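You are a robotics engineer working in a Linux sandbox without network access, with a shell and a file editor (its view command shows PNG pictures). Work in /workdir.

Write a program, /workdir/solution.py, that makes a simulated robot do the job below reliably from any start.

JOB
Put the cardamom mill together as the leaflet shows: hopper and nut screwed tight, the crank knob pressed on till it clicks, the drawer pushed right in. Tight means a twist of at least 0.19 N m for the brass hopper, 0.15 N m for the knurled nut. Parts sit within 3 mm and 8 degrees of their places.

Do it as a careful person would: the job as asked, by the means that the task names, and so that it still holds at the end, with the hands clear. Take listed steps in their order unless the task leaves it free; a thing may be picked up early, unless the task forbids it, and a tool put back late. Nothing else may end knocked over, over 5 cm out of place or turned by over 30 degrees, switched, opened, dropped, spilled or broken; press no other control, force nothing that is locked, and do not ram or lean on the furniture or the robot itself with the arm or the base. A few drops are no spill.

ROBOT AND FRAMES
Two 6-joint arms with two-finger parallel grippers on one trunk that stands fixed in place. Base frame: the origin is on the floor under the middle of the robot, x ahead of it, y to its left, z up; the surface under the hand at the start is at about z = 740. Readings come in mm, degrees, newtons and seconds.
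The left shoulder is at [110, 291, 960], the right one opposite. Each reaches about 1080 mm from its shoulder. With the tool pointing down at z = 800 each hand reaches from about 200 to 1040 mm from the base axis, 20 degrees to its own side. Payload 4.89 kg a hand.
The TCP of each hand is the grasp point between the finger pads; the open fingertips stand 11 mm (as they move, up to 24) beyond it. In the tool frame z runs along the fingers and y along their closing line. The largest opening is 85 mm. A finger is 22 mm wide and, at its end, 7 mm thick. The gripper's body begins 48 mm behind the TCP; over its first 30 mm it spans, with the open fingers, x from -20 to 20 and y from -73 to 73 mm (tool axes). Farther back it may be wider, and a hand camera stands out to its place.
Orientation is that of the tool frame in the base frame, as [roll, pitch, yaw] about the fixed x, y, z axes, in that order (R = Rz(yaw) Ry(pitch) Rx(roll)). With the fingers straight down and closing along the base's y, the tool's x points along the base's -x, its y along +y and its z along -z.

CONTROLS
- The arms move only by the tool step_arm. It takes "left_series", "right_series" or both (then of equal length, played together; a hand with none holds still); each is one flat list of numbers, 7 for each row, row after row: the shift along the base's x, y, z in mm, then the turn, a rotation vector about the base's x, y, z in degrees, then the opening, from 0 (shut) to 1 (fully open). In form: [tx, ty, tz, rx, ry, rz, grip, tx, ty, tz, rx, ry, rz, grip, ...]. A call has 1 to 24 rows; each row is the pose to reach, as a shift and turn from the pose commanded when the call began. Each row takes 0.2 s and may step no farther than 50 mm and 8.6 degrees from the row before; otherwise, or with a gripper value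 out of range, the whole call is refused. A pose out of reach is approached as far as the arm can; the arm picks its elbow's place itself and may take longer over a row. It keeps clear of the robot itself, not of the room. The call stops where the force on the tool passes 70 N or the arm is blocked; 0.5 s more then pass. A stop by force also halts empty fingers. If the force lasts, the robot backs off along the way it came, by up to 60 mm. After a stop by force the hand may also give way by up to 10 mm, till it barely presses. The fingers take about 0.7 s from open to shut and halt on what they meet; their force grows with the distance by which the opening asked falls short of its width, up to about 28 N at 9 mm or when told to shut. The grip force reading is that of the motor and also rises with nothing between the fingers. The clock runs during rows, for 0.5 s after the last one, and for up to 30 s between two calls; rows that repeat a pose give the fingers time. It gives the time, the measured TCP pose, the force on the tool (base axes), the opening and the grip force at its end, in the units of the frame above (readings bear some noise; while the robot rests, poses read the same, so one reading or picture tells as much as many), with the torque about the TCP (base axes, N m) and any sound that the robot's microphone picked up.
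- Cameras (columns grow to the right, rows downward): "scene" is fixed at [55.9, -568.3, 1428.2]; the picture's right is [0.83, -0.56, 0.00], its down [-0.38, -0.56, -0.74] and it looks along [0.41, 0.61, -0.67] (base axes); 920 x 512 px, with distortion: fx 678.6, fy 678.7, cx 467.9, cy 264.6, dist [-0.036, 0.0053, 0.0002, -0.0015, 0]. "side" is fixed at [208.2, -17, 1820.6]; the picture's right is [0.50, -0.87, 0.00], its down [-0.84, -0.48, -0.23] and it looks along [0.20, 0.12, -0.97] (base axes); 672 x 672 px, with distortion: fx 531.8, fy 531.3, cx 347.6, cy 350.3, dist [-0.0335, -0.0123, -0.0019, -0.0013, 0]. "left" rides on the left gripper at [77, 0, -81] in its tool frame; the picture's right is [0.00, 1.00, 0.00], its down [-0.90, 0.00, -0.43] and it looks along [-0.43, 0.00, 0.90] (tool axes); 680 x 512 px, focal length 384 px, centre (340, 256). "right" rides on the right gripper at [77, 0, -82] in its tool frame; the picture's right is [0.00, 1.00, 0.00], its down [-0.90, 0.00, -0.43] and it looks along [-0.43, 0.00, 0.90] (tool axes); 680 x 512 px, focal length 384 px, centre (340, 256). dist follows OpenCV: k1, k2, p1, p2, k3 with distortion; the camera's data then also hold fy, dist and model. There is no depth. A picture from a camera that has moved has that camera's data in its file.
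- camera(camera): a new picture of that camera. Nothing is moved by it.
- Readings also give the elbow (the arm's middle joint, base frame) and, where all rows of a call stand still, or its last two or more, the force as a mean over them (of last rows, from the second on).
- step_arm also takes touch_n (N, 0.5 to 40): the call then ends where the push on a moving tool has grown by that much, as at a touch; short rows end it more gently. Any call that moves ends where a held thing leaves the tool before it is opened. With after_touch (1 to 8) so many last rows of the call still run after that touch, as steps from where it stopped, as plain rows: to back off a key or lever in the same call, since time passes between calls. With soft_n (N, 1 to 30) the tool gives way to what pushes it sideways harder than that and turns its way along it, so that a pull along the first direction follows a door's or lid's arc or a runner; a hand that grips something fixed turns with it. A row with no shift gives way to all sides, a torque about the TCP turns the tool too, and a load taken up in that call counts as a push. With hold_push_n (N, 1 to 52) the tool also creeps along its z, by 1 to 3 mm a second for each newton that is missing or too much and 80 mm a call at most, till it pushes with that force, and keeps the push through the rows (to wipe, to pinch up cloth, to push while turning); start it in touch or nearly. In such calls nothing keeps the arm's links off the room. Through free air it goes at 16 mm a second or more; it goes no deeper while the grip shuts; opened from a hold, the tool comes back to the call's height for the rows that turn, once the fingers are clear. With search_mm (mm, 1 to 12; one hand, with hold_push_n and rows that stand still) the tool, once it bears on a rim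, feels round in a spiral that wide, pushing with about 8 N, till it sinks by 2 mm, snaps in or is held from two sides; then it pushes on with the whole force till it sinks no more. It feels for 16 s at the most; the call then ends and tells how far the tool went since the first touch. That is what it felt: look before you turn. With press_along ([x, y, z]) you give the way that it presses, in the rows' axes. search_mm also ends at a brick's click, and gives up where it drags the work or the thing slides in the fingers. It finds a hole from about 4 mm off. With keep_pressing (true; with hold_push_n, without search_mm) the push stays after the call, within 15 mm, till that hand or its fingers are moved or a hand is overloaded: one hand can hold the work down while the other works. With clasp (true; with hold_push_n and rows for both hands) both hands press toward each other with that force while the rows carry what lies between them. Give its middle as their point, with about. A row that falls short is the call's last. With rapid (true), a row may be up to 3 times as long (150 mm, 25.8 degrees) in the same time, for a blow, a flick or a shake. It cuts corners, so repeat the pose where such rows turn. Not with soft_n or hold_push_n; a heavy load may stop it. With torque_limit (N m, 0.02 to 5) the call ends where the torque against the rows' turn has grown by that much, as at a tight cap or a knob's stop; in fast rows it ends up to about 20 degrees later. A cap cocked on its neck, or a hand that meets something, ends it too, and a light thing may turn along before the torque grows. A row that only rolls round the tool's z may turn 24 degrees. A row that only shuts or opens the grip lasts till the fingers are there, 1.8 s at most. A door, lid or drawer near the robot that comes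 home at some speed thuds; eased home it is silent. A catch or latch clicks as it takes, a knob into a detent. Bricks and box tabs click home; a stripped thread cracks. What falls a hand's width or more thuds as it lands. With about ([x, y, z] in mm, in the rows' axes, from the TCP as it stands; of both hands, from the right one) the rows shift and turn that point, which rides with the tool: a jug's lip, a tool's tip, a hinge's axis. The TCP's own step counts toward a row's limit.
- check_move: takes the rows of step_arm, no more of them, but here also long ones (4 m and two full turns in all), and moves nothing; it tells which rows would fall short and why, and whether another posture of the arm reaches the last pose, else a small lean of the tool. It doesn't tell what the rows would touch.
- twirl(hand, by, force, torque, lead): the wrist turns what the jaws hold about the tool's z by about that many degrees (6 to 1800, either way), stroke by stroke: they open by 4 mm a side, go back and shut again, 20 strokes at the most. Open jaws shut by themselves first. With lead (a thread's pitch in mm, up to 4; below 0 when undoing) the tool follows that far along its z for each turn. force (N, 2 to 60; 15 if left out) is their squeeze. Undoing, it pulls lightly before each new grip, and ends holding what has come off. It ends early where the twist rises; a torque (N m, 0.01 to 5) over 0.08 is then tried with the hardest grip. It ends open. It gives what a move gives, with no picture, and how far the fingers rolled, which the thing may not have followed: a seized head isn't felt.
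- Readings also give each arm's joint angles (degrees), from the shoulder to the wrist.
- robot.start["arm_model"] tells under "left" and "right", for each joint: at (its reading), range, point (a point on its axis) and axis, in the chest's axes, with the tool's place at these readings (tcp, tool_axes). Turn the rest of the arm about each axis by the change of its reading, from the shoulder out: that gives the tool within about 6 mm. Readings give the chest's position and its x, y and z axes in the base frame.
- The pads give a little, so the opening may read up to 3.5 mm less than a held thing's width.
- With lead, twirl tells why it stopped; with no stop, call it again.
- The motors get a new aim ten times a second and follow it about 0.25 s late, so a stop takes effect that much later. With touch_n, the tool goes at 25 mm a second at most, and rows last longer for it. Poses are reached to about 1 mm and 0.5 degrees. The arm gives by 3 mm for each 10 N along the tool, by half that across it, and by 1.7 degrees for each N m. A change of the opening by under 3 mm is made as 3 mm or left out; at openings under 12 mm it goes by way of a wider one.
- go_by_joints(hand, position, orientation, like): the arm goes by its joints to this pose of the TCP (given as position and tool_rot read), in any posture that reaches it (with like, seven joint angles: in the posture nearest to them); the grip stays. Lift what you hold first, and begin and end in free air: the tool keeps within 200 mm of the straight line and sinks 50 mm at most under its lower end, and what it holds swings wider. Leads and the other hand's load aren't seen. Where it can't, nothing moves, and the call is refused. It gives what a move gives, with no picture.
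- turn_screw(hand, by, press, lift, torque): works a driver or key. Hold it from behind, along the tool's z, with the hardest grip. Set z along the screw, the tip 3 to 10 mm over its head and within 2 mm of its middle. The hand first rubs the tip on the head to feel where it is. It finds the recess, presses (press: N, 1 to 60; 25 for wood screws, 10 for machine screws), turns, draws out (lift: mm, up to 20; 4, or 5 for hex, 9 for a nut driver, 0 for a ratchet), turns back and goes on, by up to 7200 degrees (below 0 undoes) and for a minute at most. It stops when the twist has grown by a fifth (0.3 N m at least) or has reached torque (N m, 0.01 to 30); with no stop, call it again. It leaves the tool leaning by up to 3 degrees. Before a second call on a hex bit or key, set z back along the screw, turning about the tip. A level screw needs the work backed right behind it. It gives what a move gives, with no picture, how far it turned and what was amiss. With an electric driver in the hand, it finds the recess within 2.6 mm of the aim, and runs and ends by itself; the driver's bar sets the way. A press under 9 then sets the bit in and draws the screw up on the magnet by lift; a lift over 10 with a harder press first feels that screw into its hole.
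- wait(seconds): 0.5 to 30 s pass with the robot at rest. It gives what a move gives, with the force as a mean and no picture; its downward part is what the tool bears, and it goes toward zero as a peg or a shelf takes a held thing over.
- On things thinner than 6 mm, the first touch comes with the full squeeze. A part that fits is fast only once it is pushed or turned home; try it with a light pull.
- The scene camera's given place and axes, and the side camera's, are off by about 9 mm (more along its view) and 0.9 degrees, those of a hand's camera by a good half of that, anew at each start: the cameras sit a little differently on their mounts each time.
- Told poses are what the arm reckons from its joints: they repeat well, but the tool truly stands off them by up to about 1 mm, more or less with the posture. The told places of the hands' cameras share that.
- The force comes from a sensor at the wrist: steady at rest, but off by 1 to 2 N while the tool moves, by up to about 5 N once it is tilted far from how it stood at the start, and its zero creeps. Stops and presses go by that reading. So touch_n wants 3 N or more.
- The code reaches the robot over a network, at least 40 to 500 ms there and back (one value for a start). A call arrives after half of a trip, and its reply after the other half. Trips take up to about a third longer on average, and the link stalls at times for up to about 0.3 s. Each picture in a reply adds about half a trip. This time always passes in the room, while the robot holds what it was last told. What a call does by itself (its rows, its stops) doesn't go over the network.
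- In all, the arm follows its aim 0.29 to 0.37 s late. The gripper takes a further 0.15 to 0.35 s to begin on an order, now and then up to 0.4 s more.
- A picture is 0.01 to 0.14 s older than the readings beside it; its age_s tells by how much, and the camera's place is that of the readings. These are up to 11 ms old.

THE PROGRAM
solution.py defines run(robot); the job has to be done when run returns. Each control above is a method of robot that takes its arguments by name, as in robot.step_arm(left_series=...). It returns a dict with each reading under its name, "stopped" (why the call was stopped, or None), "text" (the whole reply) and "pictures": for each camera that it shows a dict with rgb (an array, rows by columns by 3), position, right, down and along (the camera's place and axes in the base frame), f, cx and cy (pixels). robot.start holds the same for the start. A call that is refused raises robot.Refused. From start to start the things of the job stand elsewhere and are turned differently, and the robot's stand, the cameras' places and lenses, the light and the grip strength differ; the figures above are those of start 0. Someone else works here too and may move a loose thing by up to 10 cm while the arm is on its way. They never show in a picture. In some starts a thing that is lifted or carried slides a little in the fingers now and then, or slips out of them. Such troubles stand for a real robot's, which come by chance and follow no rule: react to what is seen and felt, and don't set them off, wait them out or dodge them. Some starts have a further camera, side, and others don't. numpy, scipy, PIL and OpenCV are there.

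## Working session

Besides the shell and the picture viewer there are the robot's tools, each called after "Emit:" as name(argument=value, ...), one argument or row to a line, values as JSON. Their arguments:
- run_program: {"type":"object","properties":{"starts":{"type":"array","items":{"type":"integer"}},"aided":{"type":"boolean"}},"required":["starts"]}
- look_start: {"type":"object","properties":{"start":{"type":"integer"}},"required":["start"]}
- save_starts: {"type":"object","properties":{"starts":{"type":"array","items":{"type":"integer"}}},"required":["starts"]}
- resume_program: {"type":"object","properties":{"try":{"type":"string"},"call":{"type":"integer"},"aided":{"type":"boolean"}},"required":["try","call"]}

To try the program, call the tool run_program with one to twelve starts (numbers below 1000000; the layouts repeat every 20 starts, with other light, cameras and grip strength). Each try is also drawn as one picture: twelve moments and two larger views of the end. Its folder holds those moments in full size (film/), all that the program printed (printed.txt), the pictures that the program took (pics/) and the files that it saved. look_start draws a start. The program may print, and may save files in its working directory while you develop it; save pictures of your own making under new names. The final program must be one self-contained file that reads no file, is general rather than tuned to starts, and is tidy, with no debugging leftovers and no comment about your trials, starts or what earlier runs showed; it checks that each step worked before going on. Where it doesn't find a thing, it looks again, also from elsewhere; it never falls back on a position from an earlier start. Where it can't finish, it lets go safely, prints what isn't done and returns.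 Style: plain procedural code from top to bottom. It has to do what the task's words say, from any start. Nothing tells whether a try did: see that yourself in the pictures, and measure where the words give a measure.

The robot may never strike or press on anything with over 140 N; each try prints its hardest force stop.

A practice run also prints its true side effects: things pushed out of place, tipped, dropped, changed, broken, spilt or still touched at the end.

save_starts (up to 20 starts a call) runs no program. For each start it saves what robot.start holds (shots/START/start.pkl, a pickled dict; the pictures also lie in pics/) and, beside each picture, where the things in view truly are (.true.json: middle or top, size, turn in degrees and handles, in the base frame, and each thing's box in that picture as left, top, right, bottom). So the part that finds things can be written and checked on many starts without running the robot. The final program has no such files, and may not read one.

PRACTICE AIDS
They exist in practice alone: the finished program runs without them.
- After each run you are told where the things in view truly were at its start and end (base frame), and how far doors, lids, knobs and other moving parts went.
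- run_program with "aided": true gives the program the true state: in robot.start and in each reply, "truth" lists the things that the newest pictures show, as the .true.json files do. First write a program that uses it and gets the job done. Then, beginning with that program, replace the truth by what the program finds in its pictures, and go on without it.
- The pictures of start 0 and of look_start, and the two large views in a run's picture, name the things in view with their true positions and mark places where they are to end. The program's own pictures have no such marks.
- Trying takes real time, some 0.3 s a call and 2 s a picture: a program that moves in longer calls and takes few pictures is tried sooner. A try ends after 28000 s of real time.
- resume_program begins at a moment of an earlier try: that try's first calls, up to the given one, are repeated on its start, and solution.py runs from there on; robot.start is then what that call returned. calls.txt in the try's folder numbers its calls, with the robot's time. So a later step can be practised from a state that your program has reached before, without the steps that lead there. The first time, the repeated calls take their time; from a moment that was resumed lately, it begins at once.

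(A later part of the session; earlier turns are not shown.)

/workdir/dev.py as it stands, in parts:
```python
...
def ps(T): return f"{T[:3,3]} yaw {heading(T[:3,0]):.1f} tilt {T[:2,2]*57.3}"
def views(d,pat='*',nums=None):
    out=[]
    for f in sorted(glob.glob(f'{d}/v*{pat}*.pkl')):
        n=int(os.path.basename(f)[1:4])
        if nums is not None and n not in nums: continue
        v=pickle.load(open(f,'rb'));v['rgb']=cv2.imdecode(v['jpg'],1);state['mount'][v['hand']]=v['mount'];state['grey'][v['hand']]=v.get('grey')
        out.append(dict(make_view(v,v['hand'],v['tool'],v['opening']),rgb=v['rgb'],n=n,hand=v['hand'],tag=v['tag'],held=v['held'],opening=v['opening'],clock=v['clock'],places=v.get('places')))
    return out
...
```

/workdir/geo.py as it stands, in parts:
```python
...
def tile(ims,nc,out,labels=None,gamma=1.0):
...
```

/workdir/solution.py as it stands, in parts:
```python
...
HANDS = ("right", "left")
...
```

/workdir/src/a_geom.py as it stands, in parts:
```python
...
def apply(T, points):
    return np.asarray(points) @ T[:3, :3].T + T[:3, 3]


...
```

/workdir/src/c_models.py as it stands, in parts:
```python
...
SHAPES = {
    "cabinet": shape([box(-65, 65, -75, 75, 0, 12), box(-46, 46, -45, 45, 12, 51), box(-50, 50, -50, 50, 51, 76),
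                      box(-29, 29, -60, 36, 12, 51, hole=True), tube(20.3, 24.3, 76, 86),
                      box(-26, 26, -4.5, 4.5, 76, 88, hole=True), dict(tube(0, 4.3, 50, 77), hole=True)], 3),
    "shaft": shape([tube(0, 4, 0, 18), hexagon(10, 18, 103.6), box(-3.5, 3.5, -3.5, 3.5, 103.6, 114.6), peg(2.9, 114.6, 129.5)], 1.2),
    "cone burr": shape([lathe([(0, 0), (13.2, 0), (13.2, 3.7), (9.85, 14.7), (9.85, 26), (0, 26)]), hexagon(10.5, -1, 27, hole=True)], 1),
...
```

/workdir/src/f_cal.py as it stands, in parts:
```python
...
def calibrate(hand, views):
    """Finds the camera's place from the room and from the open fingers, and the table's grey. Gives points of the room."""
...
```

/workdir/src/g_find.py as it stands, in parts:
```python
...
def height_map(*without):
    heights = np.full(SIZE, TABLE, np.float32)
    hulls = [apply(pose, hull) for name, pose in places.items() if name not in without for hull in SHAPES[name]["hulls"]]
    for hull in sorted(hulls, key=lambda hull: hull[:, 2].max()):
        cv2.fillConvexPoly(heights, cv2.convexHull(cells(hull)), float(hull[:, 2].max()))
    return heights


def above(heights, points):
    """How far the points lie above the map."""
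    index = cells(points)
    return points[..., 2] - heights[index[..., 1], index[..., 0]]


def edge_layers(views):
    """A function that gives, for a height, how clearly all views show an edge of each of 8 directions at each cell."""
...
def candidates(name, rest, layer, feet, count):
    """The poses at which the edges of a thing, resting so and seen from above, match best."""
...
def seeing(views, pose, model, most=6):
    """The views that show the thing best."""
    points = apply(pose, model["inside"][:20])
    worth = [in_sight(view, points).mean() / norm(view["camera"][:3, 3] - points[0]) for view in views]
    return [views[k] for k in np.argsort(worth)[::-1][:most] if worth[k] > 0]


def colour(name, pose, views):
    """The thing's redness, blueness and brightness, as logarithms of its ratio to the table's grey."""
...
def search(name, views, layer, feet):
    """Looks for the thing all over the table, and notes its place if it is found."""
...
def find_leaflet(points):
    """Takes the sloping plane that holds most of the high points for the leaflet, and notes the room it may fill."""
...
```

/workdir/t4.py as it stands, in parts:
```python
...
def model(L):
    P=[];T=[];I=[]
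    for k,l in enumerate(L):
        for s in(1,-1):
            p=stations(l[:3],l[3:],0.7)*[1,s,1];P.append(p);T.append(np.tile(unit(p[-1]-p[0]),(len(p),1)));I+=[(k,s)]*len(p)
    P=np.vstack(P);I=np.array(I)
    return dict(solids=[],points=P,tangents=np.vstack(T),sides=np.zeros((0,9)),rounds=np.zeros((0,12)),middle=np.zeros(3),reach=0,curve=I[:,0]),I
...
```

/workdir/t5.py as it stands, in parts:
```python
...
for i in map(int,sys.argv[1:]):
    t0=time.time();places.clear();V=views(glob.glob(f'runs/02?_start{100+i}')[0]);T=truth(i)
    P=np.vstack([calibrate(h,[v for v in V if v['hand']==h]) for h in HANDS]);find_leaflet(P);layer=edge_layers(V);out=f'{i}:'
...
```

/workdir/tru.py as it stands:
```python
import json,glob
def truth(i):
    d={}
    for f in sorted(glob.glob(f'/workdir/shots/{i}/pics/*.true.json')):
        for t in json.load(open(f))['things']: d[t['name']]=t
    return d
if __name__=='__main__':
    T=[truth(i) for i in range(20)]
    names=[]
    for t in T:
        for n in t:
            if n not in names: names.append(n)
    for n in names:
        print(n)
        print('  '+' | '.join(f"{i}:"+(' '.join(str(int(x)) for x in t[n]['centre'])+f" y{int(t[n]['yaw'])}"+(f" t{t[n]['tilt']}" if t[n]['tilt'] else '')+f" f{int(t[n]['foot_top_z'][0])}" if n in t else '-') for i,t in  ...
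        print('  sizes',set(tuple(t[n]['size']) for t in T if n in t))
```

```bash
cd /workdir && cat x0.py && echo ------- && cat x1.py && echo ---- && cat x9.py && echo ---- && cat x11.py && echo ---- && cat x12.py x13.py
```

```text
NAMES={'cabinet':'mill cabinet','shaft':'mill shaft','cone burr':'cone burr','ring burr':'ring burr','hopper':'brass hopper','bearing ring':'bearing ring','lid':'hopper lid','crank':'crank arm','washer':'thick washer','nut':'knurled nut','knob':'crank knob','drawer':'mill drawer'}
W={}
def begin(robot):
    state['robot']=robot;state['now'].update(robot.start)
    M=pickle.load(open('/workdir/mount0.pkl','rb'))
    for h in HANDS: state['aim'][h]=tool(h);state['grip'][h]=85. if opening(h)>84 else opening(h);state['mount'][h]=M[h]
def guess(n,t):
    t=t[NAMES[n]];R=rot(Z*t['yaw'])
    if n=='crank' and t['tilt']>3: R=R@rot(Y*-11)
    return frame(np.array(t['centre'])-R@SHAPES[n]['middle'],R)
def via(h,g,z=1000,**kw):
    a=state['aim'][h].copy();a[2,3]=max(a[2,3],z);b=g.copy();b[2,3]=max(z,g[2,3])
    r=move(h,a,b,g,**kw)
    if norm(tool(h)[:3,3]-g[:3,3])>2: tell(h,'SHORT')
def park(h): via(h,pointing([420,SIDE[h]*480,1050],0),1000)
def study(h,n,P,yaw,top,slack=(4,4,3,.3,.3,5),z=930):
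    c=apply(P,SHAPES[n]['middle']);V=[];state['tag']=n.replace(' ','')
    for dx,dy in((55,-40),(0,0)):
        T=pointing([c[0],c[1],top+55],yaw)@shift(-dx,dy,0)
        via(h,T,z if not V else 0);V.append(look(h))
    Q,s=fit(SHAPES[n],P,V,slack);log(n,'seen',ps(Q),'%.2f'%s);return Q
def grasp(h,T,width,back=40):
    state['grip'][h]=min(85,width+18)
    move(h,T@shift(0,0,-back),settle=0);move(h,T,step=15);tell(h,'at grasp')
    set_grip(h,0);play(h,[state['aim'][h]]*2);tell(h,'closed')
def inhand(h,n,G,slack=(2,2,.5,2,2,3)):
    v=look(h);Q,s=fit(SHAPES[n],v['tool']@G,[v],slack,spreads=(3,2,1.5,1,1,.8,.8,.8));H=inv(v['tool'])@Q
    log(n,'in hand',H[:3,3],'moved',(inv(G)@H)[:3,3],rotvec(G[:3,:3].T@H[:3,:3]),'%.2f'%s,'view',v['n']);return H,v
def save(name): pickle.dump((W,state['aim'],state['grip']),open(f'/workdir/ck_{name}.pkl','wb'));log('checkpoint',name)
def restore(name):
    w,a,g=pickle.load(open(f'/workdir/ck_{name}.pkl','rb'));W.update(w);state['aim'].update(a);state['grip'].update(g)
def refit_shaft(h,v,others=(),slack=(.5,.5,.2,1.5,1.5,3)):
    P,s=fit(SHAPES['shaft'],W['shaft'],[v],slack,spreads=(3,2,1.5,1,1,.8,.8,.8),others=[(SHAPES['cabinet'],W['C']),*others])
    L=inv(W['C'])@P;log('shaft',ps(L),'tip',apply(L,Z*129.5),'%.2f'%s);W['shaft']=P;return P
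def hgt(h,H): return (inv(W['C'])@tool(h)@H)[:3,3]
def upright(P,yaw,z): 
    Q=P@shift(0,0,z);Q[:3,:3]=rot(swing(Z,P[:3,2]))@rot(Z*yaw)@DOWN;return Q
def above(H,axis,z,yaw):
    p=axis[:3,3]+axis[:3,2]*(z+W['C'][2,3]-axis[2,3]);return frame(p,rot(Z*yaw))@inv(H)
def tipped(P,yaw,z,width,lean=0):
    R=rot(swing(Z,P[:3,2]))@rot(Z*yaw)@rot(Y*lean)@DOWN
    return frame(apply(P,Z*(z+11*abs(np.sin(np.radians(lean))))),R)@shift(0,0,-finger_reach(width))
def find_shaft(V,others,yaw):
    C=W['C'];base=frame(apply(C,Z*66),rot(Z*yaw));res=[];t=time.time()
    for a in (-1.6,-.8,0,.8,1.6):
        for b in (-1.6,-.8,0,.8,1.6):
            P=frame(base[:3,3],rot([a,b,0])@base[:3,:3])@shift(0,0,-10)
            res.append(fit(SHAPES['shaft'],P,V,(.2,.2,.3,2,2,3),(2,1.5,1,.8),others=[(SHAPES['cabinet'],C),*others],pivot=Z*10))
    res.sort(key=lambda r:-r[1]);P,s=res[0]
    log('shaft',[(apply(inv(C)@p,Z*129.5)[:2],round(s,2)) for p,s in res[:12:2]],'%.1fs'%(time.time()-t));W['shaft']=P;return P
def tell(hand,what=''):
    n=state['now'];t=n['text']
    extra=[l[:90] for l in t.split('\n') if not l.startswith(('clock','left_','right_','chest','right joints','left joints','stopped'))]
    log(what,tool(hand)[:3,3],'F',force(hand),'T',n[hand+'_torque'],'open',opening(hand),'gf',n[hand+'_grip_force'],n['stopped'] and n['stopped'][:70],extra)
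def peck(h,H,S,yaw,top,seat):
    for dx,dy in [(0,0),(1,0),(-1,0),(0,1),(0,-1),(1,1),(-1,-1),(1,-1),(-1,1)]:
        S2=shift(dx,dy)@S
        move(h,above(H,S2,top+6,yaw),step=10,settle=0);move(h,above(H,S2,top+2.5,yaw),step=10)
        move(h,above(H,S2,seat-4,yaw),step=2,touch_n=3);z=hgt(h,H);log('peck',dx,dy,z)
        if z[2]<top-1.5: return
-------
def run(robot):
    begin(robot);T={t['name']:t for t in robot.start['truth']};W['T']=T
    park('left');h='right'
    C=study(h,'cabinet',guess('cabinet',T),0,890,z=1000);W['C']=C
    P=study(h,'shaft',guess('shaft',T),0,880,(3,3,1,1,1,4),z=1000)
    G=P@shift(0,0,112)@frame(R=rot(Z*90)@DOWN)
    grasp(h,G,10,50)
    H=inv(tool(h))@P
    move(h,shift(0,0,30)@G,step=10);tell(h,'lifted')
    goal=C@shift(0,0,76)
    via(h,goal@shift(0,0,25)@inv(H),990)
    H,v=inhand(h,'shaft',H,(1,1,.3,1,1,1))
    C2,s=fit(SHAPES['cabinet'],C,[v],(1,1,.1,.1,.1,1),others=[(SHAPES['shaft'],v['tool']@H)]);log('cab',ps(C2),s)
    goal=C2@shift(0,0,76)
    move(h,goal@shift(0,0,4)@inv(H),step=10);tell(h,'hover');look(h)
    move(h,goal@shift(0,0,-30)@inv(H),step=3,touch_n=5);tell(h,'down');log('bottom',(inv(C2)@tool(h)@H)[:3,3])
    look(h)
    set_grip(h,40);move(h,shift(0,0,70)@state['aim'][h]);v=look(h)
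    tru('shaft','cabinet')
    save('shaft')
----
def run(robot):
    begin(robot);restore('crank');T=W['T'];C=W['C'];h='right';K=W['crank']
    others=[(SHAPES['lid'],C@shift(0,0,141.8))]
    a=state['aim'][h];move(h,shift(0,0,-69.5)@a,step=15);set_grip(h,0)
    move(h,state['aim'][h]@turn(Z,-100),state['aim'][h]@turn(Z,-195));set_grip(h,40);move(h,shift(0,0,70)@state['aim'][h])
    V=[]
    for yaw in (110,20):
        move(h,pointing(apply(C,Z*230),yaw)@shift(-25));V.append(look(h))
    K,s=max((fit(SHAPES['crank'],C@shift(0,0,160.5)@turn(Z,195)@turn(Y,a),V,(2,2,1,3,3,5),pivot=Z*6) for a in (0,3,6,9)),key=lambda r:r[1]);log('crank',ps(inv(C)@K),s);W['crank']=K
    others.append((SHAPES['crank'],K))
    S=find_shaft(V,others,heading(K[:3,0]));tru('shaft','crank arm')
    for n,zt,seat,w in(('washer',-0.5,171.4,22),('nut',4,175.4,26)):
        P=study(h,n,guess(n,T),0,765,z=1000)
        G=tipped(P,90 if n=='washer' else 0,zt,w);grasp(h,G,w);H=inv(tool(h))@P
        move(h,shift(0,0,30)@G,step=10);tell(h,'lifted')
        yaw=heading(P[:3,0])-(0 if n=='washer' else -90)
        via(h,above(H,W['shaft'],205,yaw)@shift(-25),1000)
        H,v=inhand(h,n,H);S=find_shaft([v],[(SHAPES[n],v['tool']@H)]+others,heading(K[:3,0]))
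        peck(h,H,S,yaw,185.5,seat);look(h)
        if n=='nut': break
        set_grip(h,45);tell(h,'opened');move(h,shift(0,0,70)@state['aim'][h]);v=look(h)
        others.append((SHAPES['washer'],K@shift(0,0,11.8)))
    W['H']=H;save('nut_on')
    tru('shaft','cabinet','crank','nut','washer')
    g='left';set_grip(g,45)
    F=frame(apply(K,[62,0,6]),rot(Z*heading(K[:3,0]))@rot(Y*55)@DOWN)@shift(0,0,-23)
    via(g,F@shift(0,0,-50),1000);v=look(g)
    K,s=fit(SHAPES['crank'],K,[v],(1,1,1,2,2,5),pivot=Z*6);log('crank',ps(inv(C)@K),s)
    F=frame(apply(K,[62,0,4]),rot(Z*heading(K[:3,0]))@rot(Y*55)@DOWN)@shift(0,0,-23)
    move(g,F,step=10);tell(g,'fork');set_grip(g,18);tell(g,'fork');look(g);save('fork')
    for k in range(4):
        r=call('twirl',hand=h,by=360,force=20,torque=0.22,lead=2);tell(h,'twirl');tell(g);log(hgt(h,H),to_numbers(h,tool(h))[5]);look(h);look(g)
        tru('shaft','cabinet','crank arm','nut')
        if r['stopped']: break
----
def run(robot):
    begin(robot);restore('nut');T=W['T'];C=W['C'];h='right'
    t=tru('shaft','cabinet','crank','nut');T.update(t)
    V=[]
    for yaw in (110,20,-70):
        move(h,pointing(apply(C,Z*235),yaw)@shift(-15));V.append(look(h))
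    others=[(SHAPES['nut'],C@shift(0,0,175.5)),(SHAPES['washer'],C@shift(0,0,171.5))]
    res=[fit(SHAPES['crank'],C@shift(dx,dy,160.5)@turn(Z,192),V,(2,2,1,1,1,3),pivot=Z*6,others=others) for dx in(-2,0,2) for dy in (-2,0,2)]
    K,s=max(res,key=lambda r:r[1]);log('crank',ps(inv(C)@K),s);W['crank']=K
    n='knob';P=study(h,n,guess(n,T),0,785,z=1000)
    G=tipped(P,0,18,28);grasp(h,G,28);H=inv(tool(h))@P
    move(h,shift(0,0,30)@G,step=10);tell(h,'lifted')
    pin=K@shift(70);yaw=heading(P[:3,0])
    via(h,above(H,pin,205,yaw)@shift(-25),1000)
    H,v=inhand(h,n,H)
    K2,s=fit(SHAPES['crank'],K,[v],(1,1,.3,.5,.5,1),others=others+[(SHAPES[n],v['tool']@H)]);log('crank',ps(inv(C)@K2),s,apply(K2,[70,0,23])-apply(K,[70,0,23]))
    peck(h,H,pin,yaw,183.5,165);look(h);tru('crank')
    for k in range(7):
        play(h,[shift(0,0,-2)@state['aim'][h]]*3);tell(h,'press');log(hgt(h,H))
        if force(h)[2]>14: break
    look(h);tru('crank','cabinet')
    set_grip(h,50);move(h,shift(0,0,50)@state['aim'][h]);look(h);tru('crank','cabinet')
    set_grip(h,0);move(h,tipped(pin,0,50,0),step=10);move(h,tipped(pin,0,36,0),step=2,touch_n=4);tell(h,'touch')
    for k in range(14):
        play(h,[shift(0,0,-1.5)@state['aim'][h]]*3);tell(h,'press')
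        if force(h)[2]>48 or 'click' in state['now']['text']: break
    print(state['now']['text'])
    tru('crank','cabinet')
    move(h,shift(0,0,60)@state['aim'][h]);look(h);tru('crank','cabinet');save('knob')
----
def run(robot):
    begin(robot);restore('knob');T=W['T'];C=W['C'];h='left'
    t=tru('drawer','cabinet','knob');T.update(t);park('right')
    n='drawer';P=guess(n,T);yaw=heading(-P[:3,1]);V=[]
    for hand in HANDS:
      for lean in (0,10,20,30):
        r=robot.check_move(**series(hand,[tipped(P@shift(0,-28),yaw,15,56,lean)]));log(hand,lean,r['text'])
    G=tipped(P@shift(0,-26),yaw,12,56,25)
    via(h,G@shift(0,0,-70),1000);V.append(look(h));move(h,G@shift(-40,30,-80));V.append(look(h))
    P,s=fit(SHAPES[n],P,V,(3,3,2,1,1,3));log(ps(P),s);yaw=heading(-P[:3,1])
    G=tipped(P@shift(0,-26),yaw,12,56,25);grasp(h,G,57);H=inv(tool(h))@P
    move(h,shift(0,0,30)@G,step=10);tell(h,'lifted')
    via(h,C@shift(0,-105,45)@inv(H),1000)
    H,v=inhand(h,n,H)
    C2,s=fit(SHAPES['cabinet'],C,[v],(2,2,.1,.1,.1,2),others=[(SHAPES[n],v['tool']@H),(SHAPES['hopper'],C@shift(0,0,76))]);log('cab',ps(C2),s);C=C2;W['C']=C
    move(h,C@shift(0,-96,14)@inv(H),step=10);tell(h,'before');look(h)
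    move(h,C@shift(0,-40,14)@inv(H),step=3,touch_n=4);tell(h,'in');log(hgt(h,H));look(h)
    set_grip(h,75);move(h,state['aim'][h]@shift(0,0,-50));look(h);tru('drawer','cabinet');set_grip(h,0)
    yaw=heading(-C[:3,1])
    move(h,tipped(C@shift(0,-120),yaw,22,0,25),step=15);look(h)
    move(h,tipped(C@shift(0,-60),yaw,22,0,25),step=3,touch_n=4);tell(h,'pushed');log(hgt(h,shift(0,0,24)));tru('drawer','cabinet')
    for k in range(5):
        play(h,[frame(C[:3,1]*1.5)@state['aim'][h]]*3);tell(h,'press');log(hgt(h,shift(0,0,24)))
    look(h);tru('drawer','cabinet')
    move(h,frame(C[:3,1]*-30)@state['aim'][h]);look(h);park(h)
    h='right';set_grip(h,75);G=tipped(C,0,95,57,30);log(robot.check_move(**series(h,[G]))['text'])
    save('drawer')
def run(robot):
    begin(robot);restore('drawer');T=W['T'];C=W['C'];h='left'
    t=tru('drawer','cabinet','knob');T.update(t)
    n='drawer';P=guess(n,T);yaw=heading(P[:3,1]);V=[];set_grip(h,75)
    G=tipped(P@shift(0,-26),yaw,12,56,0)
    via(h,G@shift(0,0,-70),1000);V.append(look(h));move(h,G@shift(-40,30,-80));V.append(look(h))
    P,s=fit(SHAPES[n],P,V,(3,3,2,1,1,3));log(ps(P),s);yaw=heading(P[:3,1])
    G=tipped(P@shift(0,-26),yaw,12,56,0);grasp(h,G,57);H=inv(tool(h))@P
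    move(h,shift(0,0,30)@G,step=10);tell(h,'lifted')
    via(h,C@shift(0,-115,45)@inv(H),820)
    H,v=inhand(h,n,H)
    C2,s=fit(SHAPES['cabinet'],C,[v],(2,2,.1,.1,.1,2),others=[(SHAPES[n],v['tool']@H),(SHAPES['hopper'],C@shift(0,0,76))]);log('cab',ps(C2),s);C=C2;W['C']=C
    move(h,C@shift(0,-96,14)@inv(H),step=10);tell(h,'before');look(h)
    move(h,C@shift(0,-48,14)@inv(H),step=3,touch_n=4);tell(h,'in');log(hgt(h,H));look(h)
    set_grip(h,75);move(h,state['aim'][h]@shift(0,0,-50));look(h);tru('drawer','cabinet');set_grip(h,0)
    yaw=heading(C[:3,1])
    move(h,tipped(C@shift(0,-125),yaw,22,0,-15),step=15);look(h)
    move(h,tipped(C@shift(0,-60),yaw,22,0,-15),step=3,touch_n=4);tell(h,'pushed');log(hgt(h,shift(0,0,24)));tru('drawer','cabinet')
    for k in range(5):
        play(h,[frame(C[:3,1]*1.5)@state['aim'][h]]*3);tell(h,'press');log(hgt(h,shift(0,0,24)))
    look(h);tru('drawer','cabinet')
    move(h,frame(C[:3,1]*-30+Z*20)@state['aim'][h]);set_grip(h,70);look(h);park(h)
    save('drawer2')
    h='right';set_grip(h,75);G=tipped(C,180,100,57,-40);log(robot.check_move(**series(h,[G]))['text'])
```

View /workdir/start0/pics/000_scene.png

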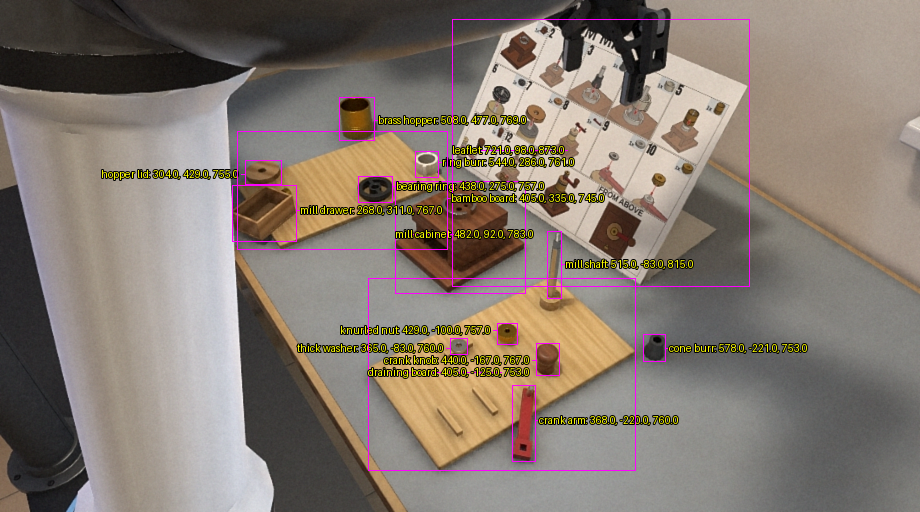

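```bash
cd /workdir && python3 tru.py | cut -c1-900
```

```text
mill cabinet
  0:482 92 783 y-84 f740 | 1:484 44 783 y174 f740 | 2:535 24 783 y10 f740 | 3:677 -21 783 y67 f740 | 4:493 -4 783 y-161 f740 | 5:533 -39 783 y-62 f740 | 6:604 -51 783 y-87 f740 | 7:570 8 783 y-117 f740 | 8:522 62 783 y-6 f740 | 9:598 -5 783 y-65 f740 | 10:515 33 783 y3 f740 | 11:475 -41 783 y-33 f740 | 12:725 7 783 y173 f740 | 13:618 28 783 y-170 f740 | 14:511 4 783 y-84 f740 | 15:504 84 783 y-129 f740 | 16:538 -111 783 y-54 f740 | 17:488 -53 783 y-104 f740 | 18:449 -59 783 y-85 f740 | 19:759 -30 783 y9 f740
  sizes {(130.0, 150.0, 86.0)}
mill shaft
  0:515 -83 815 y-90 f750 | 1:515 -133 815 y-90 f750 | 2:550 -147 815 y-93 f750 | 3:715 -183 815 y-90 f750 | 4:515 -183 815 y-90 f750 | 5:565 -233 815 y-90 f750 | 6:615 -183 815 y-90 f750 | 7:615 -183 815 y-90 f750 | 8:515 -83 815 y-90 f750 | 9:615 -183 815 y-90 f750 | 10:531 -140 815 y-93 f750 | 11:515 -233 815 y-90 f750 | 12:715 -183 815 y-90 f750 | 13:615 -133 815 y-90 f750 | 14:565 -183 815 y-90 f750 | 15:568 -92 815 y-89 f750 | 16:565 -283 815 y-90 f750 | 17:505 -245 815 y-91 f750 | 18:515 -233 815 y-90 f750 | 19:843 -188 815 y-93 f750
  sizes {(10.0, 12.0, 130.0)}
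cone burr
  0:578 -221 753 y-50 f740 | 1:389 -239 763 y-95 f750 | 2:417 -297 751 y172 t100 f731 | 3:705 -352 753 y105 f740 | 4:366 -332 753 y6 f740 | 5:414 -383 753 y-131 f740 | 6:542 -323 753 y-2 f740 | 7:639 -278 763 y-95 f750 | 8:473 -246 753 y-47 f740 | 9:583 -271 763 y-124 f750 | 10:350 -272 758 y-28 t28 f738 | 11:445 -381 753 y26 f740 | 12:485 -324 753 y164 f740 | 13:499 -280 753 y-16 f740 | 14:489 -344 751 y169 t100 f731 | 15:598 -201 763 y90 f750 | 16:379 -441 753 y129 f740 | 17:578 -332 753 y-116 f740 | 18:369 -386 752 y-26 t98 f733 | 19:802 -361 753 y-112 f740
  sizes {(27.0, 25.0, 26.0)}
ring burr
  0:544 286 761 y-132 f750 | 1:516 254 761 y93 f750 | 2:556 267 761 y-165 f750 | 3:714 188 761 y-88 f750 | 4:562 168 759 y-155 t23 f737 | 5:662 225 751 y-5 f740 | 6:700 323 751 y135 f740 | 7:671 280 751 y44 f740 | 8:563 456 751 y-167 f740 | 9:684 266 751 y-90 f740 | 10:590 362 751 y-83 f740 | 11:541 166 761 y41 f750 | 12:718 175 761 y76 f750 | 13:666 228 757 y115 t21 f737 | 14:622 329 756 y-138 t17 f737 | 15:549 340 761 y73 f750 | 16:589 101 761 y156 f750 | 17:566 147 757 y-97 t22 f739 | 18:565 155 758 y55 t23 f736 | 19:830 194 761 y113 f750
  sizes {(48.0, 39.0, 22.0)}
bearing ring
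  0:438 275 757 y-95 f750 | 1:416 233 757 y-91 f750 | 2:404 233 757 y-78 f750 | 3:642 213 757 y7 f750 | 4:442 183 757 y-59 f750 | 5:467 163 757 y173 f750 | 6:489 204 757 y82 f750 | 7:490 189 757 y-100 f750 | 8:273 345 757 y-97 f750 | 9:553 176 757 y-69 f750 | 10:437 219 757 y-20 f750 | 11:425 137 757 y-90 f750 | 12:623 186 757 y-90 f750 | 13:540 262 757 y15 f750 | 14:339 138 757 y-154 f750 | 15:397 265 757 y92 f750 | 16:475 87 757 y-90 f750 | 17:425 137 757 y-90 f750 | 18:425 137 757 y-90 f750 | 19:543 140 755 y155 t20 f736
  sizes {(57.0, 57.0, 14.0)}
hopper lid
  0:304 429 755 y-54 f750 | 1:406 314 755 y-22 f750 | 2:406 431 745 y-5 f740 | 3:607 314 755 y-13 f750 | 4:383 308 755 y110 f750 | 5:347 250 755 y-59 f750 | 6:415 342 753 y-53 t17 f736 | 7:477 398 745 y104 f740 | 8:465 505 745 y-48 f740 | 9:580 378 745 y93 f740 | 10:410 453 745 y29 f740 | 11:371 356 745 y-14 f740 | 12:621 348 751 y-92 t12 f740 | 13:494 345 755 y171 f750 | 14:417 407 745 y69 f740 | 15:466 436 753 y-151 t17 f737 | 16:353 212 755 y2 f750 | 17:414 300 751 y-60 t12 f738 | 18:416 286 753 y80 t18 f739 | 19:686 389 745 y94 f740
  sizes {(57.0, 57.0, 10.0)}
crank arm
  0:368 -220 760 y47 t12 f740 | 1:304 -279 759 y-126 t10 f740 | 2:614 -249 757 y-51 t9 f740 | 3:515 -324 752 y1 f740 | 4:312 -286 762 y-106 f750 | 5:530 -389 758 y98 t8 f740 | 6:477 -339 758 y-103 t8 f740 | 7:460 -344 752 y10 f740 | 8:556 -224 752 y0 f740 | 9:503 -305 762 y-84 f750 | 10:560 -277 752 y15 f740 | 11:379 -384 758 y-77 t9 f740 | 12:772 -327 752 y2 f740 | 13:386 -263 762 y-33 f750 | 14:407 -328 752 y175 f740 | 15:349 -177 770 y102 f758 | 16:573 -426 758 y164 t7 f740 | 17:486 -413 752 y-21 f740 | 18:539 -322 762 y47 f750 | 19:619 -361 752 y-22 f740
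  sizes {(88.0, 20.0, 24.0)}
thick washer
  0:365 -83 760 y-90 f758 | 1:365 -133 760 y-90 f758 | 2:400 -140 760 y-93 f758 | 3:565 -183 760 y-90 f758 | 4:365 -183 760 y-90 f758 | 5:415 -233 760 y-90 f758 | 6:465 -183 760 y-90 f758 | 7:465 -183 760 y-90 f758 | 8:365 -83 760 y-90 f758 | 9:465 -183 760 y-90 f758 | 10:381 -133 760 y-93 f758 | 11:365 -233 760 y-90 f758 | 12:565 -183 760 y-90 f758 | 13:465 -133 760 y-90 f758 | 14:415 -183 760 y-90 f758 | 15:418 -95 760 y-89 f758 | 16:415 -283 760 y-90 f758 | 17:355 -242 760 y-91 f758 | 18:365 -233 760 y-90 f758 | 19:693 -181 760 y-93 f758
  sizes {(22.0, 22.0, 4.0)}
mill drawer
  0:268 311 767 y116 f750 | 1:276 206 767 y72 f750 | 2:326 363 767 y1 f750 | 3:487 222 767 y151 f750 | 4:267 148 767 y-94 f750 | 5:323 117 767 y-96 f750 | 6:388 218 767 y95 f750 | 7:364 229 767 y-147 f750 | 8:305 231 766 y-161 t9 f740 | 9:398 225 767 y57 f750 | 10:275 222 767 y-166 f750 | 11:304 182 767 y28 f750 | 12:503 168 767 y-4 f750 | 13:391 285 767 y-166 f750 | 14:477 178 767 y15 f750 | 15:320 420 767 y-145 f750 | 16:351 74 767 y69 f750 | 17:280 189 767 y47 f750 | 18:280 157 767 y25 f750 | 19:662 195 767 y-106 f750
  sizes {(56.0, 98.0, 35.0)}
brass hopper
  0:508 477 769 y-60 f740 | 1:502 325 779 y89 f750 | 2:565 396 776 y-20 t16 f738 | 3:712 281 779 y92 f750 | 4:519 258 779 y83 f750 | 5:551 332 769 y-49 f740 | 6:569 351 774 y-81 t11 f739 | 7:590 266 779 y80 f750 | 8:510 380 779 y90 f750 | 9:610 280 779 y90 f750 | 10:482 308 779 y-165 f750 | 11:481 320 769 y161 f740 | 12:708 279 779 y90 f750 | 13:576 376 776 y-77 t17 f738 | 14:513 293 779 y135 f750 | 15:566 476 769 y144 f740 | 16:538 241 777 y-18 t20 f737 | 17:515 311 774 y164 t11 f739 | 18:510 230 779 y90 f750 | 19:810 308 779 y-44 f750
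  sizes {(58.0, 58.0, 58.0)}
knurled nut
  0:429 -100 757 y13 f750 | 1:412 -142 757 y-155 f750 | 2:452 -143 757 y-137 f750 | 3:566 -251 757 y-50 f750 | 4:434 -215 757 y-172 f750 | 5:490 -233 757 y90 f750 | 6:512 -214 757 y-19 f750 | 7:556 -217 757 y79 f750 | 8:403 -155 757 y10 f750 | 9:527 -224 757 y168 f750 | 10:427 -173 757 y173 f750 | 11:440 -233 757 y90 f750 | 12:605 -259 757 y9 f750 | 13:541 -167 757 y-107 f750 | 14:490 -183 757 y90 f750 | 15:493 -94 757 y91 f750 | 16:492 -268 757 y-97 f750 | 17:403 -272 757 y-162 f750 | 18:454 -275 757 y-1 f750 | 19:738 -172 757 y-73 f750
  sizes {(26.0, 26.0, 15.0)}
crank knob
  0:440 -167 767 y90 f750 | 1:400 -284 753 y180 t83 f732 | 2:471 -228 767 y87 f750 | 3:643 -321 758 y-86 t115 f737 | 4:476 -323 757 y-85 t113 f737 | 5:474 -339 763 y-60 t83 f742 | 6:540 -267 767 y90 f750 | 7:506 -273 763 y-58 t84 f748 | 8:395 -244 753 y140 t83 f732 | 9:554 -339 753 y-90 t83 f732 | 10:439 -331 753 y110 t83 f732 | 11:440 -317 767 y90 f750 | 12:611 -338 753 y-154 t83 f732 | 13:549 -230 763 y-92 t84 f748 | 14:490 -267 767 y90 f750 | 15:495 -178 767 y91 f750 | 16:419 -387 763 y-121 t83 f744 | 17:364 -338 763 y-20 t84 f748 | 18:428 -390 753 y-31 t82 f732 | 19:800 -301 763 y-95 t83 f747
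  sizes {(28.0, 28.0, 34.0)}
leaflet
  0:721 98 873 y-83 f740 | 1:718 124 873 y-101 f740 | 2:787 45 873 y-89 f740 | 3:- | 4:742 -5 873 y-96 f740 | 5:758 -38 873 y-91 f740 | 6:806 -32 873 y-90 f740 | 7:845 -83 873 y-71 f740 | 8:742 45 873 y-95 f740 | 9:855 -22 873 y-82 f740 | 10:754 69 873 y-83 f740 | 11:709 22 873 y-96 f740 | 12:- | 13:838 138 873 y-88 f740 | 14:739 -55 873 y-89 f740 | 15:798 63 873 y-97 f740 | 16:801 -167 873 y-82 f740 | 17:754 -78 873 y-81 f740 | 18:734 -152 873 y-84 f740 | 19:-
  sizes {(420.0, 193.0, 265.0)}
draining board
  0:405 -125 753 y-90 f740 | 1:405 -175 753 y-90 f740 | 2:438 -184 753 y-93 f740 | 3:605 -225 753 y-90 f740 | 4:405 -225 753 y-90 f740 | 5:455 -275 753 y-90 f740 | 6:505 -225 753 y-90 f740 | 7:505 -225 753 y-90 f740 | 8:405 -125 753 y-90 f740 | 9:505 -225 753 y-90 f740 | 10:419 -177 753 y-93 f740 | 11:405 -275 753 y-90 f740 | 12:605 -225 753 y-90 f740 | 13:505 -175 753 y-90 f740 | 14:455 -225 753 y-90 f740 | 15:459 -136 753 y-89 f740 | 16:455 -325 753 y-90 f740 | 17:394 -285 753 y-91 f740 | 18:405 -275 753 y-90 f740 | 19:731 -225 753 y-93 f740
  sizes {(170.0, 300.0, 27.0)}
bamboo board
  0:405 335 745 y-90 f740 | 1:396 281 745 y-91 f740 | 2:455 285 745 y-90 f740 | 3:608 233 745 y-88 f740 | 4:- | 5:452 187 745 y-85 f740 | 6:495 232 745 y-95 f740 | 7:479 240 745 y-100 f740 | 8:405 335 745 y-90 f740 | 9:505 235 745 y-90 f740 | 10:405 285 745 y-90 f740 | 11:405 185 745 y-90 f740 | 12:603 234 745 y-90 f740 | 13:506 270 745 y-93 f740 | 14:456 224 745 y-87 f740 | 15:455 335 745 y-90 f740 | 16:455 135 745 y-90 f740 | 17:405 185 745 y-90 f740 | 18:405 185 745 y-90 f740 | 19:695 232 745 y-92 f740
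  sizes {(190.0, 300.0, 10.0)}
```

```bash
cd /workdir && cat > t8.py <<'EOF'
from dev import *
import sys
i=19
V=views(glob.glob(f'runs/02?_start{100+i}')[0]);T=truth(i)
P=np.vstack([calibrate(h,[v for v in V if v['hand']==h]) for h in HANDS]);find_leaflet(P);layer=edge_layers(V)
for n in FURNITURE[:2]: search(n,V,layer,(740,))
print(T['leaflet']['centre'],T['leaflet']['yaw'],T['mill cabinet']['centre'],T['mill cabinet']['yaw'])
name='cabinet';model=SHAPES[name];heights=height_map(name)
for pose in candidates(name,0,layer,(740,),6):
    near=seeing(V,pose,model);print(ps(pose),colour(name,pose,near),np.mean(above(heights, apply(pose, model["inside"])) > -2))
cv2.imwrite('v/a.png',tile([cv2.resize(v['rgb'][...,::-1],None,fx=.6,fy=.6) for v in V[:6]],3)) if 0 else None
EOF
python3 t8.py; cat geo.py | head -40
```

```text
cal right 270 [ 81.    -0.88 -93.49] fingers [ 0.94 -0.28  0.27] 0.96
cal left 239 [ 78.03   2.73 -94.8 ] fingers [-0.14  0.19  0.8 ] 0.97
leaflet 15 [840.6    4.16 740.  ] yaw 171.0 tilt [0. 0.] 0.5449515699027625 (np.float64(-297.3386001610749), np.float64(268.5978502228851))
search draining board [ 731.45 -225.62  737.83] yaw -92.6 tilt [ 0.11 -0.42] 0.58 [0.29 0.19 0.19 0.15 0.13]
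search bamboo board [695.89 232.6  737.05] yaw 88.2 tilt [0.08 0.45] 0.61 [0.32 0.23 0.22 0.2  0.2 ]
import numpy as np, pickle, cv2
from PIL import Image, ImageDraw
def proj(pic,P):
    P=np.asarray(P,float)-pic['position']
    z=P@pic['along']
    return np.stack([pic['cx']+pic['f']*(P@pic['right'])/z,pic['cy']+pic['f']*(P@pic['down'])/z],-1)
def ray(pic,uv):
    uv=np.asarray(uv,float)
    return pic['along']+((uv[...,:1]-pic['cx'])*pic['right']+(uv[...,1:]-pic['cy'])*pic['down'])/pic['f']
def onz(pic,uv,z):
    d=ray(pic,uv); return pic['position']+d*((z-pic['position'][2])/d[...,2:])
def virt(pic,c,half,n=400,up=None):
    # virtual camera from the same place aimed at c; scale is true at c
    c=np.array(c,float);a=c-pic['position'];a/=np.linalg.norm(a)
    r=-pic['right']-a*(-pic['right']@a);r/=np.linalg.norm(r);d=np.cross(a,r)
    g=np.linspace(-half,half,n)
    P=c+g[None,:,None]*r+g[:,None,None]*d
    uv=proj(pic,P).astype(np.float32)
    return cv2.remap(pic['rgb'],uv[...,0],uv[...,1],cv2.INTER_CUBIC)
def tile(ims,nc,out,labels=None,gamma=1.0):
    h=max(i.shape[0] for i in ims);w=max(i.shape[1] for i in ims)
    M=Image.new('RGB',(w*nc,h*((len(ims)+nc-1)//nc)))
    for k,im in enumerate(ims):
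        if im.ndim==2: im=np.dstack([im]*3)
        im=Image.fromarray((255*(np.clip(im,0,255)/255.)**gamma).astype(np.uint8))
        if labels: ImageDraw.Draw(im).text((3,3),labels[k],fill=(0,255,255))
        M.paste(im,((k%nc)*w,(k//nc)*h))
    M.save(out)Traceback (most recent call last):
  File "/workdir/t8.py", line 7, in <module>
    print(T['leaflet']['centre'],T['leaflet']['yaw'],T['mill cabinet']['centre'],T['mill cabinet']['yaw'])
          ~^^^^^^^^^^^
KeyError: 'leaflet'
```

```bash
cd /workdir && cat > t8.py <<'EOF'
from dev import *
import sys
i=19
V=views(glob.glob(f'runs/02?_start{100+i}')[0]);T=truth(i)
tile([cv2.resize(v['rgb'],None,fx=.6,fy=.6) for v in V],4,'v/a.png')
P=np.vstack([calibrate(h,[v for v in V if v['hand']==h]) for h in HANDS])
print(P[P[:,2]>765].round(0))
EOF
python3 t8.py
```

```text
cal right 270 [ 81.    -0.88 -93.49] fingers [ 0.94 -0.28  0.27] 0.96
cal left 239 [ 78.03   2.73 -94.8 ] fingers [-0.14  0.19  0.8 ] 0.97
[[ 646. -230.  768.]
 [ 714. -181.  772.]
 [ 738.  -26.  822.]
 [ 575. -217.  770.]
 [ 633. -196.  776.]
 [ 608. -180.  766.]
 [ 839.  177.  771.]
 [ 987.  -74.  807.]
 [ 988.  -69.  803.]
 [ 992.  -58.  813.]
 [ 989.  -58.  808.]
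 [ 987.  -55.  804.]
 [ 989.  -54.  807.]
 [ 983.  -49.  800.]
 [ 781.  -34.  827.]
 [ 761.  -44.  816.]
 [ 966.  -34.  766.]
 [ 836. -184.  768.]
 [ 833. -190.  768.]
 [ 840. -188.  770.]
 [ 802. -361.  767.]
 [ 738. -172.  765.]
 [ 733.  -28.  824.]
 [ 712.  -47.  822.]
 [ 737. -172.  767.]
 [ 705.  -31.  818.]
 [ 712.  -67.  817.]
 [ 713.  -75.  816.]
 [ 716.  -86.  816.]
 [ 716.  -78.  797.]
 [ 840. -189.  769.]
 [ 755.  -11.  824.]
 [ 737.  -29.  827.]
 [ 732.  -29.  834.]
 [ 739.  -41.  826.]
 [ 738.  -42.  827.]
 [ 643.  224.  785.]
 [ 409.  347.  769.]
 [ 761.  -42.  817.]
 [ 737.  -26.  827.]
 [ 724.  -26.  817.]
 [ 708.  -15.  815.]
 [ 777.  -17.  830.]
 [ 837.  176.  772.]
 [ 838.  209.  771.]
 [ 627.  208.  772.]
 [ 593.  184.  767.]
 [ 983.   36.  796.]
 [ 980.   27.  791.]
 [ 980.   27.  791.]
 [ 737.  -28.  825.]
 [ 969.   20.  772.]
 [ 601.  215.  894.]
 [ 836.  176.  774.]
 [ 830.  207.  771.]
 [ 811.  201.  778.]
 [ 706.  204.  769.]
 [ 618.  128.  850.]
 [ 639.  187.  779.]
 [ 627.  178.  772.]
 [ 631.  207.  771.]
 [ 643.  224.  785.]
 [ 709.    8.  775.]
 [ 975.  115.  780.]
 [ 974.  123.  780.]]
```

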